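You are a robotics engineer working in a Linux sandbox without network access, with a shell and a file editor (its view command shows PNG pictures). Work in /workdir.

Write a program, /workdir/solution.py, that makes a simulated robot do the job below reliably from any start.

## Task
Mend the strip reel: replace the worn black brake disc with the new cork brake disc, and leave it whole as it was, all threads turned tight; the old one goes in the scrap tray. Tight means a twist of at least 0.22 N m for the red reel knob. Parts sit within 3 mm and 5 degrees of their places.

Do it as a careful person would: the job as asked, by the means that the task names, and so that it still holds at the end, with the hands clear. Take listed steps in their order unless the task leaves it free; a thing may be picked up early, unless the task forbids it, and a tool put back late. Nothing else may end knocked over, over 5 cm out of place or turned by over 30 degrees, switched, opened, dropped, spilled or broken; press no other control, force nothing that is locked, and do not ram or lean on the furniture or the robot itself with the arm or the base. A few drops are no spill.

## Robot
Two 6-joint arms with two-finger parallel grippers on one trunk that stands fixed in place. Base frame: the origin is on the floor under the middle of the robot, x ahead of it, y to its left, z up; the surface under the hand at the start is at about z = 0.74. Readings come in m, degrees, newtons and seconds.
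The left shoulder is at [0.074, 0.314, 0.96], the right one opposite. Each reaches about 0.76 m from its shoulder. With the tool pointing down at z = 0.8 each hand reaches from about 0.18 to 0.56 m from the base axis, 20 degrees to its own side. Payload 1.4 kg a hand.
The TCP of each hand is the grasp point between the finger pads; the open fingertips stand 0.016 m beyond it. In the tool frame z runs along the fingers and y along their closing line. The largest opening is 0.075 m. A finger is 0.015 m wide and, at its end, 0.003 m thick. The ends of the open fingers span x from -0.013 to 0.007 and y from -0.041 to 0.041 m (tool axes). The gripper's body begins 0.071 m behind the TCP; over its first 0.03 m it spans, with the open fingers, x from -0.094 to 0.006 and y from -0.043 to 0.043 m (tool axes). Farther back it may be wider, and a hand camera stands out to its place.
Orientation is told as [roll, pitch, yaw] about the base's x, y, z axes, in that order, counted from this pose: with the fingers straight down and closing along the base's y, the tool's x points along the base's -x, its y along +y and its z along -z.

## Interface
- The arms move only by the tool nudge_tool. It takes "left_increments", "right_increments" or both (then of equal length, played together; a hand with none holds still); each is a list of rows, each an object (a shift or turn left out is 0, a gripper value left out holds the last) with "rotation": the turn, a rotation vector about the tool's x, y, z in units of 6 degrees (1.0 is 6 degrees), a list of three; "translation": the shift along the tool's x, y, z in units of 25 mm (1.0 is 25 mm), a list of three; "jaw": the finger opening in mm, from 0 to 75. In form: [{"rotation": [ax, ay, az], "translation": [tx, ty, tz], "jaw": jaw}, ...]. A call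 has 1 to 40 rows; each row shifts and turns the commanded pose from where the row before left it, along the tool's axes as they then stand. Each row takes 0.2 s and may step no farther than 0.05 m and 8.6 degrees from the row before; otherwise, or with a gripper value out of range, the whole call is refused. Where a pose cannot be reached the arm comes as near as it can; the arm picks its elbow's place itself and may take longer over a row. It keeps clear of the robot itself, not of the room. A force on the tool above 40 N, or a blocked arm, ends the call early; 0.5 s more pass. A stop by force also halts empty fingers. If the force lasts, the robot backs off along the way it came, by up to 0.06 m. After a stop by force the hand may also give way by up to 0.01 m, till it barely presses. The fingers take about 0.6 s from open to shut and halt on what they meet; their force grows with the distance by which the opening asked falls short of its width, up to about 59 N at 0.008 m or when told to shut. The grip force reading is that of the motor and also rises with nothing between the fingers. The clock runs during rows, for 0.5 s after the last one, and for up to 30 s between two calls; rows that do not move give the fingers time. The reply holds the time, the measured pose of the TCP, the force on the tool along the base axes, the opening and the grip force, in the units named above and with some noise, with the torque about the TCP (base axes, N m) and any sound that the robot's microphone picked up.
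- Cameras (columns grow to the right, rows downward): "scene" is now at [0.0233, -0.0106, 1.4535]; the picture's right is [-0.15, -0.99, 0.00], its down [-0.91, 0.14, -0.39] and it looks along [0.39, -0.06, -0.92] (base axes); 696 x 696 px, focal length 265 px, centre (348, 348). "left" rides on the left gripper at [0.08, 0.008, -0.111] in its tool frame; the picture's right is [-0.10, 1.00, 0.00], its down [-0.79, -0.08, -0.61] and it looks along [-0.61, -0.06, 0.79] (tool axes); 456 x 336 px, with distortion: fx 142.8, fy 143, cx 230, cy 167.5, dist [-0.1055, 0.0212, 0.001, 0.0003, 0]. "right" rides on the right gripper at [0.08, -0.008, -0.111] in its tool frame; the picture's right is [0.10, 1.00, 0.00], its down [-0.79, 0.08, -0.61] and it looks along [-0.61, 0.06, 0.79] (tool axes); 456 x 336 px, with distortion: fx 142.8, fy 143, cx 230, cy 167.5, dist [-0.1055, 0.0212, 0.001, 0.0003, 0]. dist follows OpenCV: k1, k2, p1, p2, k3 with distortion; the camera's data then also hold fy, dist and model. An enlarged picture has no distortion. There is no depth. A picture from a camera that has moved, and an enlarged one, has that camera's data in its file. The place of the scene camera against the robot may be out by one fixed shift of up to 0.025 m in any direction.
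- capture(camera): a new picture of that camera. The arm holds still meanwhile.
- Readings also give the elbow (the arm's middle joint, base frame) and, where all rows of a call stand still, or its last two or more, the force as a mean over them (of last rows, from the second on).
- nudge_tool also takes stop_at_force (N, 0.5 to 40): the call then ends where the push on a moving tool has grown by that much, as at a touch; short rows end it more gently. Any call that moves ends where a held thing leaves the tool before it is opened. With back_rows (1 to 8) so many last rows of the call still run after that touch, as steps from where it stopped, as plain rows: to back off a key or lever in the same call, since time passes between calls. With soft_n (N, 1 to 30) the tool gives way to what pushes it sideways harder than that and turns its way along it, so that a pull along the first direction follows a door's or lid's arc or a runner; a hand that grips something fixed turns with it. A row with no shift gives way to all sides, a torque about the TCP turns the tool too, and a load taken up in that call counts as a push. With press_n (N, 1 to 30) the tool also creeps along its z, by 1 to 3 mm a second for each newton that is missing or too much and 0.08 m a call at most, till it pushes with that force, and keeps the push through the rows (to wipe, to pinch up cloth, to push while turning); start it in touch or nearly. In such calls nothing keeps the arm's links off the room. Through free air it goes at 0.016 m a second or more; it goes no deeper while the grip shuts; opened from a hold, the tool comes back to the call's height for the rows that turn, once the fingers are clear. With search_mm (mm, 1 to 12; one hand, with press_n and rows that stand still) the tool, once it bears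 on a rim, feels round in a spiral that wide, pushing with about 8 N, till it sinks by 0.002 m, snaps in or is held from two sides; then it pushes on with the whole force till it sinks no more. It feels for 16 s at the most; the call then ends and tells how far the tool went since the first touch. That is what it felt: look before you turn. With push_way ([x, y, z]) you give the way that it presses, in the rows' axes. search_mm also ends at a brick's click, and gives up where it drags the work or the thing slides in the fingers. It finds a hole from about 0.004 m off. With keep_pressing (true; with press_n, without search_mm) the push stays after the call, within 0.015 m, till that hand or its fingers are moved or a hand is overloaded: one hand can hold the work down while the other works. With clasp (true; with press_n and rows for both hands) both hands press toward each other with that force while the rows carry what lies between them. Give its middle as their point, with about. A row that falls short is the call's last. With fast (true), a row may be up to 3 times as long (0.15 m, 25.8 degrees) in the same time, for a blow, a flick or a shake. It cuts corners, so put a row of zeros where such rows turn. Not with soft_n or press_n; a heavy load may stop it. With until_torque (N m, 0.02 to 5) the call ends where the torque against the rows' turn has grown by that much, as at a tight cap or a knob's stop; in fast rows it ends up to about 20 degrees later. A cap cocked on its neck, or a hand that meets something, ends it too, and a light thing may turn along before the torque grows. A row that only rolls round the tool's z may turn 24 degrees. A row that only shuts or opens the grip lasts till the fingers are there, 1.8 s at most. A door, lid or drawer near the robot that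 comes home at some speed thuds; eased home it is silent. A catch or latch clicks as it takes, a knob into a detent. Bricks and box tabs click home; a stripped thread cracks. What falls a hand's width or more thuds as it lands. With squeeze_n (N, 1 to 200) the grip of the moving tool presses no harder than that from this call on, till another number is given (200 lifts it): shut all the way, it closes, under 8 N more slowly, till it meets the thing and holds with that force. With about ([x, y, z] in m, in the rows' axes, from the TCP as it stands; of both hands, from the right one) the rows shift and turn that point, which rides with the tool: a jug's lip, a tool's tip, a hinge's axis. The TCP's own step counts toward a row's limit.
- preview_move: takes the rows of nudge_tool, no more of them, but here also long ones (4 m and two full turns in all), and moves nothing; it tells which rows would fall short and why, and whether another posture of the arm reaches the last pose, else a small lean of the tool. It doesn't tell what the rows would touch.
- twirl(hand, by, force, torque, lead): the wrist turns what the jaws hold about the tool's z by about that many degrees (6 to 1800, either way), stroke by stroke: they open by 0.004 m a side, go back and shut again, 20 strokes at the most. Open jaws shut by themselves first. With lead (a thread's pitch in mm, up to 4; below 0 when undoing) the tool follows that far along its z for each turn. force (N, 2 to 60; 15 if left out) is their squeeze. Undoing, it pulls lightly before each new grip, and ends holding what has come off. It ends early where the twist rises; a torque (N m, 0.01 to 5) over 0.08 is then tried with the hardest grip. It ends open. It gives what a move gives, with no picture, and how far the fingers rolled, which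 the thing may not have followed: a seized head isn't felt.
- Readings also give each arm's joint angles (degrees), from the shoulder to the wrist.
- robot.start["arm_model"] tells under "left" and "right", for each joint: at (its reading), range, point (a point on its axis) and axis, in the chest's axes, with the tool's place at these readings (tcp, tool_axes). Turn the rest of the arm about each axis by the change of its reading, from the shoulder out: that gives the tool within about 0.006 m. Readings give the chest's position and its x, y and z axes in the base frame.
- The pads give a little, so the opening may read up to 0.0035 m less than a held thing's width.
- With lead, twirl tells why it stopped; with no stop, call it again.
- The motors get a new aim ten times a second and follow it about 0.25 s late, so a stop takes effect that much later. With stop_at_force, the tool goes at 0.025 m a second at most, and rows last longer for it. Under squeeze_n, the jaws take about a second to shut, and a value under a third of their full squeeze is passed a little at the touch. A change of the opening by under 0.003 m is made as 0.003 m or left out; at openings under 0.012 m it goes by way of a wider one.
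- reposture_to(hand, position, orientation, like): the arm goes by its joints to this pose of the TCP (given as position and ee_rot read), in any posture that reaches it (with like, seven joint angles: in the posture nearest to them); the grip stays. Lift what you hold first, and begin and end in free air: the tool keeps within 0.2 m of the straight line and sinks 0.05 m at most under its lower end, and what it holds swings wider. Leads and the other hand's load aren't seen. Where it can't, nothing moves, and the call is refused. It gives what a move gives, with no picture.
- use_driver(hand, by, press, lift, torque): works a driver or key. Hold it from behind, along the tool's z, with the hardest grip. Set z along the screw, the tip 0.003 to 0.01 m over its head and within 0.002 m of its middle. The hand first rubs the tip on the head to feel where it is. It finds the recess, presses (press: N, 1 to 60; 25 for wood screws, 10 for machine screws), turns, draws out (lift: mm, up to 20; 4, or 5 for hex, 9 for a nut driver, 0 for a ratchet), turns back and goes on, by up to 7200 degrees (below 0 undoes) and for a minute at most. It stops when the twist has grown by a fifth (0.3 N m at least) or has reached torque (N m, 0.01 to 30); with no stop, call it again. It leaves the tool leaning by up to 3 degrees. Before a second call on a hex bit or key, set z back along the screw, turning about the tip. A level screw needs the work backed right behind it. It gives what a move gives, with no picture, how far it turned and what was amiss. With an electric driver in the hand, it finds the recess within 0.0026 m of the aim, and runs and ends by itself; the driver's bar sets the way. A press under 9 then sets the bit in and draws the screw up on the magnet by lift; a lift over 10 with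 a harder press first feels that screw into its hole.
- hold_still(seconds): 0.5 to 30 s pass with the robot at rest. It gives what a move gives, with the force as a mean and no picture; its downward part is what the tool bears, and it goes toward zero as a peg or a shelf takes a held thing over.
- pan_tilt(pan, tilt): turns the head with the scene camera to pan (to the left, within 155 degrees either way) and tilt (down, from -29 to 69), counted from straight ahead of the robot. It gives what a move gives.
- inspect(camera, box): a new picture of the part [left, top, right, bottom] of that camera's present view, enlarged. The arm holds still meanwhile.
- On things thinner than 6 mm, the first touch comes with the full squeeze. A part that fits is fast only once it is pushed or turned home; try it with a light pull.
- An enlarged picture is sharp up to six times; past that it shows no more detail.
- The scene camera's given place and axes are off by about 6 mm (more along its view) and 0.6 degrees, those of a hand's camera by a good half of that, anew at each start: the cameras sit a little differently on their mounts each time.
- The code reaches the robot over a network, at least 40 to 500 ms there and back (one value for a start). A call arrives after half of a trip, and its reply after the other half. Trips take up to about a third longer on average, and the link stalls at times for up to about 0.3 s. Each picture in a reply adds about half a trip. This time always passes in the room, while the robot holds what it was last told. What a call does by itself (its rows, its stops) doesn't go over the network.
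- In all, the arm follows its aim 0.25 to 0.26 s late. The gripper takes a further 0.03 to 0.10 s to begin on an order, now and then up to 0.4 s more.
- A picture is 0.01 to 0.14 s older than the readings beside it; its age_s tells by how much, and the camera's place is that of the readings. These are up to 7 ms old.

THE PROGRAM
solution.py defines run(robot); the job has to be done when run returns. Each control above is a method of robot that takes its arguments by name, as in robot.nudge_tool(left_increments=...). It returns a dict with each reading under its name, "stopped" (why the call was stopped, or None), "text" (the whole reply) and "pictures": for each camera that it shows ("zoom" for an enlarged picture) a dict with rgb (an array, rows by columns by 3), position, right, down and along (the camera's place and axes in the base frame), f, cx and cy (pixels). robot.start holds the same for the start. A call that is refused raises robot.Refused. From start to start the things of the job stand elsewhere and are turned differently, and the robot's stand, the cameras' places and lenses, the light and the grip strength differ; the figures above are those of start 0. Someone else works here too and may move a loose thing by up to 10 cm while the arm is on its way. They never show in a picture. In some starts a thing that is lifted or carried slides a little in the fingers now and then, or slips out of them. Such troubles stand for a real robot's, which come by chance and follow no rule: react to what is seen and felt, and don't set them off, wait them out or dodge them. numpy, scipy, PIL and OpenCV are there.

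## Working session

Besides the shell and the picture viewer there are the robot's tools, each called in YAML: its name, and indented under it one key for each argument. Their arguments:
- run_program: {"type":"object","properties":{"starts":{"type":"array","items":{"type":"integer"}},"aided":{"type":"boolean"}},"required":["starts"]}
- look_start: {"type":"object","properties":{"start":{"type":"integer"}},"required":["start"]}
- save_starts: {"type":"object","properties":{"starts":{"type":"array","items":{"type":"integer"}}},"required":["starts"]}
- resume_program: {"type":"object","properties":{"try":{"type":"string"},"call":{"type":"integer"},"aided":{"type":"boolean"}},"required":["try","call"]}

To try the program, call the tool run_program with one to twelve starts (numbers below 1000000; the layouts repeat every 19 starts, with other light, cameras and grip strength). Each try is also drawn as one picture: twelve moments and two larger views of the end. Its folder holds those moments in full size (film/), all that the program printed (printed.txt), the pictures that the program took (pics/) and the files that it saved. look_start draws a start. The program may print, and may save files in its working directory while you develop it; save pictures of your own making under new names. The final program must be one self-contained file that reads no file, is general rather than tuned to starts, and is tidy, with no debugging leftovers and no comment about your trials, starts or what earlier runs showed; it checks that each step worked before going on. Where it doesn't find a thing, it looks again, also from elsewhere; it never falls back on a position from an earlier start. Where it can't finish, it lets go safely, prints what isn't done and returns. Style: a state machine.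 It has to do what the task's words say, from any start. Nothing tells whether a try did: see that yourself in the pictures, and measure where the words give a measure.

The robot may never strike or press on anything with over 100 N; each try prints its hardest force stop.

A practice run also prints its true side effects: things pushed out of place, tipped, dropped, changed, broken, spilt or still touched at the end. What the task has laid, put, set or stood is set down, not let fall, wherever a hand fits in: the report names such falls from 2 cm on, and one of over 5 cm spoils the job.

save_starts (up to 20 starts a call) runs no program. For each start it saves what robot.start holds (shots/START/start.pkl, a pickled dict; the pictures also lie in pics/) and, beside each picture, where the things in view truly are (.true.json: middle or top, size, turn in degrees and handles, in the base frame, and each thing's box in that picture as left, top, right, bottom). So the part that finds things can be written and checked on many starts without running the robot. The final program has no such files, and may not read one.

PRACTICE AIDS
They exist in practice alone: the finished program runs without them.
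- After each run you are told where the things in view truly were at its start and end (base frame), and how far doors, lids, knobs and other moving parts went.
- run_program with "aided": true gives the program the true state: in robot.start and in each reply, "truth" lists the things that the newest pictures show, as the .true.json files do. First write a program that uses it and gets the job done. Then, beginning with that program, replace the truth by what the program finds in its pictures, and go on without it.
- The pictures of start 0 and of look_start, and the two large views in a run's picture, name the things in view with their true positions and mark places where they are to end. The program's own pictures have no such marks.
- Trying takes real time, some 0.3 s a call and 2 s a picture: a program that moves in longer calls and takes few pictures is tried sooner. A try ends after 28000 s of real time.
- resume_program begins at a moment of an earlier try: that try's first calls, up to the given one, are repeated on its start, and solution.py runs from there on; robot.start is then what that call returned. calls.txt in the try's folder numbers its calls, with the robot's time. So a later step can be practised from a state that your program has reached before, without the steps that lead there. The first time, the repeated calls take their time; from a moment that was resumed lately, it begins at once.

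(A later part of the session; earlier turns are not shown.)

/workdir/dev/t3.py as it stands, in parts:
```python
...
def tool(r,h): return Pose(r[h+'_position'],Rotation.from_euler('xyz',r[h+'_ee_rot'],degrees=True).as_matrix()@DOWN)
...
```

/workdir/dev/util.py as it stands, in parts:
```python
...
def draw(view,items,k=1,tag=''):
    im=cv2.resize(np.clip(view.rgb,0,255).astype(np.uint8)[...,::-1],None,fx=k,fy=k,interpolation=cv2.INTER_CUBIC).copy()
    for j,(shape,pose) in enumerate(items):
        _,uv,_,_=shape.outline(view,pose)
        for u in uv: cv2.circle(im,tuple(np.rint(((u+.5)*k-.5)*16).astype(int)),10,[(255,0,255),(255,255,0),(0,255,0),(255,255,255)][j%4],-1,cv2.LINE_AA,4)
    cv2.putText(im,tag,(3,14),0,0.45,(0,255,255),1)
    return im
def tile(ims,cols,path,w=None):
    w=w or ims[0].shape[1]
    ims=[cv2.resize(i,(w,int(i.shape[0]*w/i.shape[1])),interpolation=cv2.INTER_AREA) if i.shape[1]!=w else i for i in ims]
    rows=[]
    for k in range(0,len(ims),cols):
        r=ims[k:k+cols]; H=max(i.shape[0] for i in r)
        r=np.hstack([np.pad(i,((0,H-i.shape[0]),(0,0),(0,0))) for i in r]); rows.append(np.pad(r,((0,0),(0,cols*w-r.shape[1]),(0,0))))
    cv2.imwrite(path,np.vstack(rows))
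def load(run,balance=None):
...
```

View /workdir/start0/pics/000_scene.png

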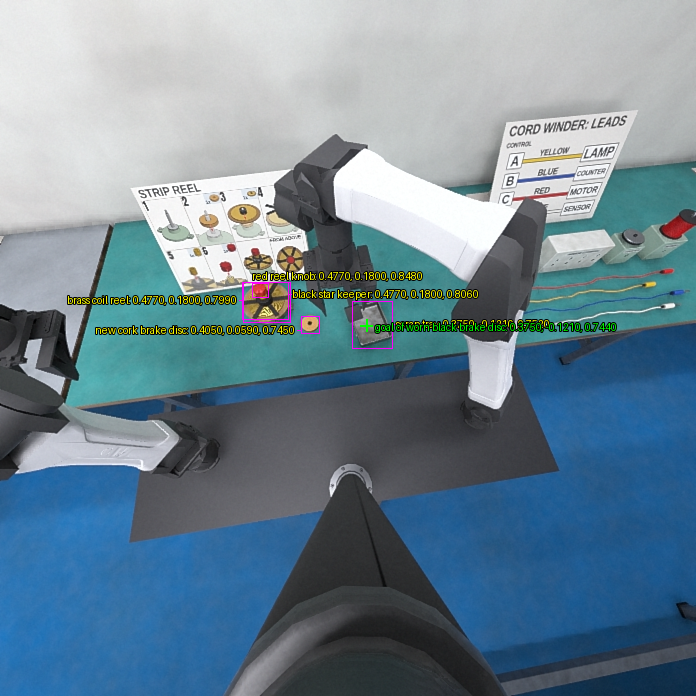

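```bash
cd /workdir; ls -la v | head -50; ls runs/006_start18/pics | head -100; cat runs/006_start18/printed.txt | head -80; cat shots/0/pics/000_scene.true.json
```

```text
total 10312
drwxr-xr-x 2 agent agent    4096 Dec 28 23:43 .
drwxr-xr-x 8 agent agent    4096 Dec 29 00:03 ..
-rw-r--r-- 1 agent agent   44778 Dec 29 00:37 a.png
-rw-r--r-- 1 agent agent 3152413 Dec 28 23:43 all0.png
-rw-r--r-- 1 agent agent 2447932 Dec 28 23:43 all10.png
-rw-r--r-- 1 agent agent 4902001 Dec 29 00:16 b.png
000_left.json
000_left.png
000_right.json
000_right.png
000_scene.json
000_scene.png
004_zoom.json
004_zoom.png
007_zoom.json
007_zoom.png
010_zoom.json
010_zoom.png
013_zoom.json
013_zoom.png
016_zoom.json
016_zoom.png
018_zoom.json
018_zoom.png
038_left.json
038_left.png
046_left.json
046_left.png
054_left.json
054_left.png
062_left.json
062_left.png
070_left.json
070_left.png
078_left.json
078_left.png
086_left.json
086_left.png
093_left.json
093_left.png
101_left.json
101_left.png
108_left.json
108_left.png
115_left.json
115_left.png
123_left.json
123_left.png
130_left.json
130_left.png
137_left.json
137_left.png
144_left.json
144_left.png
151_left.json
151_left.png
158_left.json
158_left.png
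165_left.json
165_left.png
172_left.json
172_left.png
174_zoom.json
174_zoom.png
175_zoom.json
175_zoom.png
177_zoom.json
177_zoom.png
179_zoom.json
179_zoom.png
180_left.json
180_left.png
181_zoom.json
181_zoom.png
186_zoom.json
186_zoom.png
188_left.json
188_left.png
190_zoom.json
190_zoom.png
191_zoom.json
191_zoom.png
193_zoom.json
193_zoom.png
195_left.json
195_left.png
199_zoom.json
199_zoom.png
200_zoom.json
200_zoom.png
203_zoom.json
203_zoom.png
204_zoom.json
204_zoom.png
206_zoom.json
206_zoom.png
208_zoom.json
208_zoom.png
209_left.json
209_left.png
210_zoom.json
210_zoom.png
215_zoom.json
215_zoom.png
216_left.json
216_left.png
True [-1.41 -1.52 -4.06]
  break t37 p [426.88 231.25 853.93] yaw -79.0 err [-0.1  1.3 -0.2] rerr [-0.1 -0.1 -1. ] F [-0.1, 1.0, 0.3] T [0.02, 0.02, -0.1] w 36.7 20.5 
  break t39 p [427.11 231.52 854.11] yaw -76.1 err [0.1 1.6 0. ] rerr [ 0.1  0.3 -1.1] F [-0.9, 0.5, 0.3] T [0.06, 0.11, -0.07] w 36.7 26.4 
  break t40 p [427.14 230.78 853.63] yaw -73.2 err [ 0.1  0.8 -0.5] rerr [ 0.2 -0.  -1.2] F [-1.6, 2.0, -0.1] T [-0.04, -0.13, -0.13] w 36.7 25.9 
  break t42 p [427.17 231.35 853.56] yaw -70.5 err [ 0.1  1.4 -0.5] rerr [ 0.2  0.  -1.5] F [0.6, 0.4, 1.6] T [-0.04, 0.37, -0.12] w 36.7 25.5 
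  break t43 p [427.28 231.43 853.66] yaw -67.3 err [ 0.3  1.5 -0.4] rerr [ 0.2  0.1 -1.3] F [-1.4, 0.1, 0.0] T [0.02, 0.06, -0.05] w 36.7 25.8 
  break t45 p [427.19 231.31 853.86] yaw -64.0 err [ 0.2  1.3 -0.2] rerr [ 0.1  0.  -1. ] F [0.0, 0.5, -0.1] T [-0.03, 0.04, -0.04] w 36.7 25.6 
  break t46 p [427.28 231.39 853.78] yaw -60.8 err [ 0.3  1.4 -0.3] rerr [ 0.2  0.1 -0.8] F [-1.2, 0.5, -0.1] T [-0.01, -0.01, -0.02] w 36.7 26.0 
  break t48 p [427.36 231.25 853.8 ] yaw -57.6 err [ 0.4  1.3 -0.2] rerr [ 0.2  0.1 -0.6] F [-1.4, -0.3, -0.4] T [0.03, 0.0, -0.02] w 36.7 26.0 
  break t50 p [427.36 231.1  853.75] yaw -54.8 err [ 0.3  1.1 -0.3] rerr [ 0.2  0.  -0.8] F [-0.1, 0.6, 0.4] T [-0.04, 0.3, -0.06] w 36.7 25.6 
  break t51 p [427.35 230.94 853.7 ] yaw -51.9 err [ 0.3  1.  -0.3] rerr [ 0.1  0.  -0.9] F [-1.5, 0.2, 0.4] T [-0.01, 0.03, -0.03] w 36.6 25.8 
0 w 36.7 tz -0.01 f 3.1 [ 1.2 -1.9 -5.9] rose 0.5 ([0.427, 0.23, 0.848], 58.0, 0)
1 w 37.1 tz -0.01 f 2.2 [-0.5 -2.9 -8.3] rose 0.6 ([0.427, 0.23, 0.849], -151.0, 0)
2 w 36.9 tz -0.02 f 1.8 [-0.7 -1.2 -6.1] rose 0.5 ([0.427, 0.23, 0.849], -2.0, 0)
3 w 36.7 tz -0.04 f 0.3 [-1.4 -2.9 -9.4] rose 0.9 ([0.427, 0.23, 0.85], 147.0, 0)
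4 w 37.2 tz -0.07 f 1.2 [-0.6 -3.2 -6.3] rose 0.5 ([0.427, 0.23, 0.85], -64.0, 0)
5 w 36.7 tz -0.04 f -0.7 [-2.9 -4.8 -9. ] rose 0.9 ([0.427, 0.23, 0.851], 85.0, 0)
6 w 36.7 tz -0.05 f -0.6 [-1.7 -5.7 -7.3] rose 0.4 ([0.427, 0.23, 0.851], -126.0, 0)
7 w 37.4 tz -0.03 f 0.2 [-2.1 -5.3 -8.8] rose 0.7 ([0.427, 0.23, 0.852], 21.0, 0)
8 w 37.1 tz -0.08 f 1.3 [-1.7 -7.  -8.5] rose 0.7 ([0.427, 0.23, 0.852], 169.0, 0)
9 w 36.7 tz -0.03 f -0.5 [ 0.6 -7.3 -7. ] rose 0.3 ([0.427, 0.23, 0.853], -51.0, 0)
10 w 36.7 tz -0.04 f -0.6 [-2.6 -8.8 -7.4] rose 0.7 ([0.427, 0.23, 0.853], 85.0, 0)
11 w 37.1 tz -0.05 f 0.1 [-2.9 -9.6 -8.2] rose 0.8 ([0.427, 0.23, 0.854], -145.0, 0)
12 w 36.7 tz -0.03 f 0.5 [-2.6 -8.8 -7.2] rose 1.0 ([0.427, 0.23, 0.854], -31.0, 0)
13 w 37.1 tz -0.08 f -9.1 [ -3.  -10.2 -12.7] rose 1.6 ([0.427, 0.23, 0.855], 68.0, 0)
14 w 37.1 tz -0.05 f -5.4 [ -0.5 -11.2 -13.2] rose 0.6 ([0.427, 0.23, 0.855], 156.0, 0)
15 w 37.1 tz -0.05 f -3.2 [ -2.2  -9.7 -11.1] rose 1.2 ([0.427, 0.23, 0.855], -150.0, 0)
16 w 36.7 tz -0.08 f -5.9 [ -3.5 -12.4 -14.5] rose 0.4 ([0.427, 0.23, 0.855], -98.0, 0)
17 w 36.9 tz -0.03 f -1.0 [-0.5  0.2 -0.3] rose -3.2 ([0.431, 0.255, 0.856], -51.0, 6)
18 w 0.0 tz -0.02 f 0.6 [-0.3  0.4 -0.7] rose 3.6 ([0.448, 0.372, 0.759], 26.0, 90)
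red reel knob t369 p [363.86 376.48 881.11] yaw -0.0 err [ 3.9 16.3 -2.8] rerr [ 0.2  0.2 -0.1] F [1.0, 0.2, 0.5] T [0.0, 0.01, 0.01] w 0.0 38.8 
([0.448, 0.372, 0.759], 26.0, 90)
touch t375 p [364.65 378.33 755.24] yaw -0.1 err [0. 0. 0.] rerr [0. 0. 0.] F [1.0, 0.3, 1.0] T [-0.03, -0.02, -0.03] w 0.0 38.6 stopped in row 5 (left hand): the force on the tool changed by as much as was asked; the commanded pose now lies on the row's line, as far along as the tool got
([0.448, 0.372, 0.759], 26.0, 90)
grip t391 p [426.91 228.55 836.75] yaw 0.1 err [-0.1 -1.4 -0.2] rerr [-0.1  0.1  0.1] F [-0.4, -0.3, 0.1] T [0.01, 0.01, -0.02] w 21.9 31.1 
([0.427, 0.229, 0.828], -90.0, 0)
  up t393 p [426.95 228.55 851.45] yaw 0.1 err [-0.  -1.4 -1.5] rerr [-0.1  0.1  0.1] F [-0.7, 0.0, -0.4] T [0.01, -0.02, 0.02] w 21.9 31.3 
  up t395 p [427.49 229.04 866.83] yaw 0.2 err [ 0.5 -0.9 -2.1] rerr [-0.2  0.1  0.2] F [-0.1, 0.6, -1.8] T [-0.01, 0.02, -0.03] w 21.9 31.4 
  up t396 p [427.74 228.93 883.43] yaw 0.2 err [ 0.8 -1.  -1.5] rerr [-0.1  0.1  0.2] F [0.6, -0.6, -0.8] T [0.03, 0.01, -0.01] w 21.9 31.4 
yellow brake spring t405 p [300.66 328.93 884.93] yaw 0.1 err [ 0.7 -1.  -0.1] rerr [-0.1  0.3  0.1] F [2.1, -0.4, -0.7] T [0.01, 0.04, 0.01] w 21.9 31.1 
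([0.3, 0.332, 0.874], -90.0, 1)
touch t411 p [300.4  329.19 759.98] yaw 0.1 err [0. 0. 0.] rerr [0. 0. 0.] F [-0.9, 0.0, 0.5] T [0.02, 0.0, 0.04] w 21.9 31.2 stopped in row 6 (left hand): the force on the tool changed by as much as was asked; the commanded pose now lies on the row's line, as far along as the tool got
([0.301, 0.332, 0.75], -90.0, 0)
grip t426 p [425.5  228.87 819.36] yaw -0.0 err [-1.5 -1.1  1.3] rerr [-0.1 -0.4 -0. ] F [-0.5, 0.0, -1.0] T [0.01, 0.0, -0.03] w 45.2 30.9 
([0.428, 0.23, 0.806], -90.0, 0)
  up t429 p [425.66 229.37 841.9 ] yaw 0.1 err [-1.4 -0.6 -1.1] rerr [-0.1 -0.5  0.1] F [-0.9, -0.1, -1.4] T [0.0, -0.02, 0.01] w 45.2 31.2 
  up t431 p [425.84 229.46 866.75] yaw 0.1 err [-1.2 -0.5 -1.2] rerr [-0.1 -0.5  0.1] F [-0.1, 0.1, -1.4] T [0.02, -0.02, -0.04] w 45.2 31.4 
  up t433 p [425.51 229.05 890.9 ] yaw -0.0 err [-1.5 -1.  -2.1] rerr [-0.1 -0.5 -0. ] F [0.3, 1.2, -1.6] T [-0.02, -0.01, -0.02] w 45.2 30.9 
black star keeper t442 p [437.61 449.47 893.11] yaw 0.3 err [-2.4 -0.6  0.1] rerr [-0.1 -0.5  0.3] F [-2.4, -1.3, -1.5] T [0.01, -0.03, 0.01] w 45.2 31.0 
([0.435, 0.456, 0.878], -89.0, 0)
touch t448 p [437.55 450.54 765.25] yaw 0.2 err [0. 0. 0.] rerr [0. 0. 0.] F [-0.4, 0.0, -0.2] T [0.02, -0.02, 0.01] w 45.2 31.2 stopped in row 5 (left hand): the force on the tool changed by as much as was asked; the commanded pose now lies on the row's line, as far along as the tool got
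([0.437, 0.455, 0.752], -90.0, 0)
grip t464 p [426.87 228.97 812.22] yaw -0.2 err [-0.1 -1.  -0.8] rerr [ 0.1 -0.  -0.2] F [0.6, 0.1, 0.8] T [0.1, -0.02, -0.01] w 29.8 26.6 
([0.427, 0.23, 0.799], -90.0, 0)
  up t467 p [427.33 228.35 836.35] yaw -0.2 err [ 0.3 -1.6 -4. ] rerr [ 0.1  0.1 -0.2] F [-0.5, 0.5, -3.9] T [-0.03, 0.02, -0.03] w 29.8 26.6 
  up t469 p [428.42 228.33 862.4 ] yaw -0.2 err [ 1.4 -1.6 -5.2] rerr [ 0.1 -0.3 -0.2] F [-0.7, 0.7, -4.5] T [0.02, 0.01, -0.01] w 29.8 26.4 
  up t471 p [429.32 228.52 890.35] yaw -0.2 err [ 2.3 -1.5 -4.6] rerr [-0.  -0.5 -0.2] F [3.2, 0.1, -4.4] T [-0.01, -0.02, 0.01] w 29.8 26.3 
brass coil reel t481 p [291.89 468.76 891.85] yaw -0.0 err [ 1.9 -1.2 -3.1] rerr [ 0.  -0.5  0. ] F [0.7, -0.5, -3.4] T [0.0, 0.0, 0.02] w 29.8 26.2 
([0.287, 0.477, 0.876], -90.0, 1)
touch t487 p [292.29 470.38 767.59] yaw -0.0 err [0. 0. 0.] rerr [0. 0. 0.] F [-0.1, -1.0, -1.1] T [0.08, 0.01, -0.03] w 29.8 26.3 stopped in row 4 (left hand): the force on the tool changed by as much as was asked; the commanded pose now lies on the row's line, as far along as the tool got
([0.289, 0.477, 0.752], -90.0, 0)
grip t503 p [424.57 228.47 793.54] yaw -0.3 err [-2.4 -1.5  1.5] rerr [ 0.1  0.6 -0.3] F [0.3, 0.5, 0.7] T [-0.01, 0.0, -0.02] w 52.9 31.0 
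([0.427, 0.23, 0.782], -90.0, 0)
  up t506 p [424.65 228.36 821.4 ] yaw -0.3 err [-2.3 -1.6 -1.6] rerr [ 0.1  0.7 -0.3] F [-0.1, 0.8, -0.9] T [0.0, -0.01, -0.02] w 52.9 31.7 
  up t508 p [425.23 228.14 852.48] yaw -0.3 err [-1.7 -1.8 -1.5] rerr [ 0.1  0.7 -0.3] F [0.5, -0.1, -0.3] T [0.0, -0.01, -0.01] w 52.9 31.4 
  up t510 p [425.12 228.53 883.37] yaw -0.3 err [-1.8 -1.4 -1.6] rerr [ 0.1  0.6 -0.3] F [0.6, 0.4, -1.5] T [0.0, 0.0, 0.01] w 52.9 31.2 
worn black brake disc t519 p [269.34 249.75 885.49] yaw -0.2 err [-0.6 -0.2  0.5] rerr [-0.2  0.5 -0.2] F [2.2, -0.1, -0.1] T [0.02, 0.06, -0.02] w 52.9 31.1 
([0.271, 0.249, 0.87], -90.0, 0)
touch t525 p [267.86 248.7  759.35] yaw -0.1 err [0. 0. 0.] rerr [0. 0. 0.] F [0.2, -0.4, -1.0] T [-0.01, 0.02, 0.01] w 52.9 31.4 stopped in row 5 (left hand): the force on the tool changed by as much as was asked; the commanded pose now lies on the row's line, as far along as the tool got
([0.272, 0.248, 0.745], -90.0, 0)
{"time_s": 0.0, "things": [{"name": "new cork brake disc", "centre": [0.405, 0.059, 0.745], "size": [0.054, 0.054, 0.011], "yaw": -156.0, "tilt": 0, "foot_top_z": [0.74, 0.751], "box": [301, 316, 319, 333]}, {"name": "brass coil reel", "centre": [0.477, 0.18, 0.799], "size": [0.14, 0.14, 0.025], "yaw": -90.0, "tilt": 0, "foot_top_z": [0.787, 0.812], "box": [243, 282, 290, 322]}, {"name": "black star keeper", "centre": [0.477, 0.18, 0.806], "size": [0.136, 0.125, 0.023], "yaw": -90.0, "tilt": 0, "foot_top_z": [0.795, 0.818], "box": [242, 282, 288, 319]}, {"name": "yellow brake spring", "centre": [0.477, 0.18, 0.828], "size": [0.023, 0.023, 0.02], "yaw": -90.0, "tilt": 0, "foot_top_z": [0.818, 0.838]}, {"name": "red reel knob", "centre": [0.477, 0.18, 0.848], "size": [0.038, 0.038, 0.02], "yaw": -90.0, "tilt": 0, "foot_top_z":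 [0.838, 0.858], "box": [252, 283, 268, 297]}, {"name": "scrap tray", "top": [0.375, -0.121, 0.744], "size": [0.124, 0.094], "yaw": -171.0}, {"name": "scrap tray", "centre": [0.375, -0.121, 0.752], "size": [0.13, 0.1, 0.025], "yaw": -171.0, "tilt": 0, "foot_top_z": [0.74, 0.765], "box": [352, 301, 392, 348]}]}
```

```bash
cd /workdir/dev; cat e2.py
```

```text
#---
FL=Shape().drum('warm',70,0,2.5).solid(19,51,71).solid(22,8,31)
def run(robot):
    link=Link(robot); L=Hand(link,'left'); R=Hand(link,'right')
    k=np.array(truth(robot.start,'red reel knob')['centre']); base=np.r_[k[:2],0.787]
    R.move(upright([0.22,-0.5,0.98],-30))
    L.move(upright([0.33,0.38,0.93],0),upright([0.33,0.38,0.84],0))
    print(L.find_fingertips(),(L.mount.p-L.given_mount.p)/MM)
    L.move(upright([0.33,0.38,0.9],0))
    def see():
        v=L.look(ring(base,0.09)); p=search(v,FL,Pose(base),0.025,0.012); p,q=refine(v,FL,p)
        return L.learn(v,p,base,(.8,.8,.5,.25))
    for d,yaw in [([-0.03,0,.05],0),([0.02,0,.05],0),([0,0,.045],-70),([0,0,.045],60),([0,0,.04],0)]:
        L.move(upright(k+d,yaw),rest=2); p=see()
    at=lambda z,yaw=0,d=(0,0): upright([k[0]+d[0],k[1]+d[1],z],yaw)
    def tr(name):
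        t=truth(link('capture',camera='left'),name); return t and (t['centre'],t['yaw'],t['tilt'])
    z=0.854
    L.move(at(0.89,-80),at(z,-80),jaw=50)
    for i in range(24):
        L.set_jaw(0,squeeze_n=25); w=L.width
        if i==0:
            for a in range(-78,-50,3): L.move(at(z,a),rest=2); show(L,'  break')
        z+=1.25e-3*150/360
        L.move(at(z,70)); f0=L.read('contact_force')[2]; z0=L.pose.p[2]; t0=L.read('wrist_torque')[2]
        L.move(at(z+0.004,70),rest=2); rose=(L.pose.p[2]-z0)/MM
        print(i,'w %.1f'%w,'tz',t0,'f',f0,L.read('contact_force'),'rose %.1f'%rose,tr('red reel knob'))
        if rose>3 and L.read('contact_force')[2]>-3: break
        L.move(at(z,70),jaw=50,rest=2); L.move(at(z,-80))
    def shots(z,r=0.04):
        L.look(ring(base,0.085)); L.look(np.r_[ring(np.r_[k[:2],z],r),ring(np.r_[k[:2],0.85],r/2)])
    def scene():
        p=robot.start['pictures']['scene']; v=View(p); link.zoom('scene',v.project(np.r_[ring(np.r_[k[:2],.75],0.07),ring(np.r_[k[:2],.86],0.02)]))
    def park(xy,zt,name,r):
        L.move(at(L.goal.p[2],0)); L.look(ring(L.pose.p+UP*(.74-zt),r+0.012))
        L.move(upright([*xy,L.goal.p[2]],0)); show(L,name); L.look(ring(L.pose.p+UP*(.74-zt),r+0.012)); print(tr(name)); scene()
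        L.move(upright([*xy,zt+0.01],0)); L.move(upright([*xy,zt-0.008],0),step=0.003,stop_at_force=4); show(L,'touch')
        L.set_jaw(70); L.move(L.goal.shifted([0,0,0.04])); L.look(ring(np.r_[xy,0.75],r+0.02)); print(tr(name))
        L.move(upright([*xy,0.9],0),at(0.9),rest=2)
    L.move(at(z+0.02,70),step=0.005); shots(0.85,0.03)
    park((0.36,0.36),0.756,'red reel knob',0.02); shots(0.83,0.03)
    for name,zg,z0,zup,xy,r in [('yellow brake spring',0.837,0.818,0.885,(0.30,0.33),0.015),('black star keeper',0.818,0.795,0.893,(0.44,0.45),0.07),('brass coil reel',0.813,0.787,0.895,(0.29,0.47),0.07),('worn black brake disc',0.792,0.776,0.885,(0.27,0.25),0.03)]:
        L.move(at(zg),step=0.012,rest=2); L.look(ring(np.r_[k[:2],z0+0.01],r+0.012))
        L.set_jaw(0,squeeze_n=30); show(L,'grip'); print(tr(name))
        for zz in np.linspace(zg,zup,4)[1:]:
            L.move(at(zz),step=0.006); show(L,'  up')
        shots(zup-(zg-z0),r+0.01)
        L.move(at(zup,0,(0.05,0)),rest=2); shots(0.79,0.04)
        park(xy,0.74+zg-z0,name,r); shots(0.8,0.04)
    L.move(at(0.86,0,(0.03,0)),rest=2); shots(0.8,0.04)
    L.move(at(0.87,0,(0.0,0)),rest=2); shots(0.83,0.02)
```

```bash
cd /workdir/dev; cat > t19.py <<'EOF'
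from util import *
log,V=load('006_start18')
ims=[draw(v,[],1,'%d %s z%.0f'%(i,v.name,v.tool.p[2]*1000 if hasattr(v,'tool') else 0)) for i,v in enumerate(V)]
print(len(ims))
ims=[cv2.resize(i,(260,220)) for i in ims]
tile(ims,8,'../v/a.png')
EOF
python3 t19.py
```

```text
62
```

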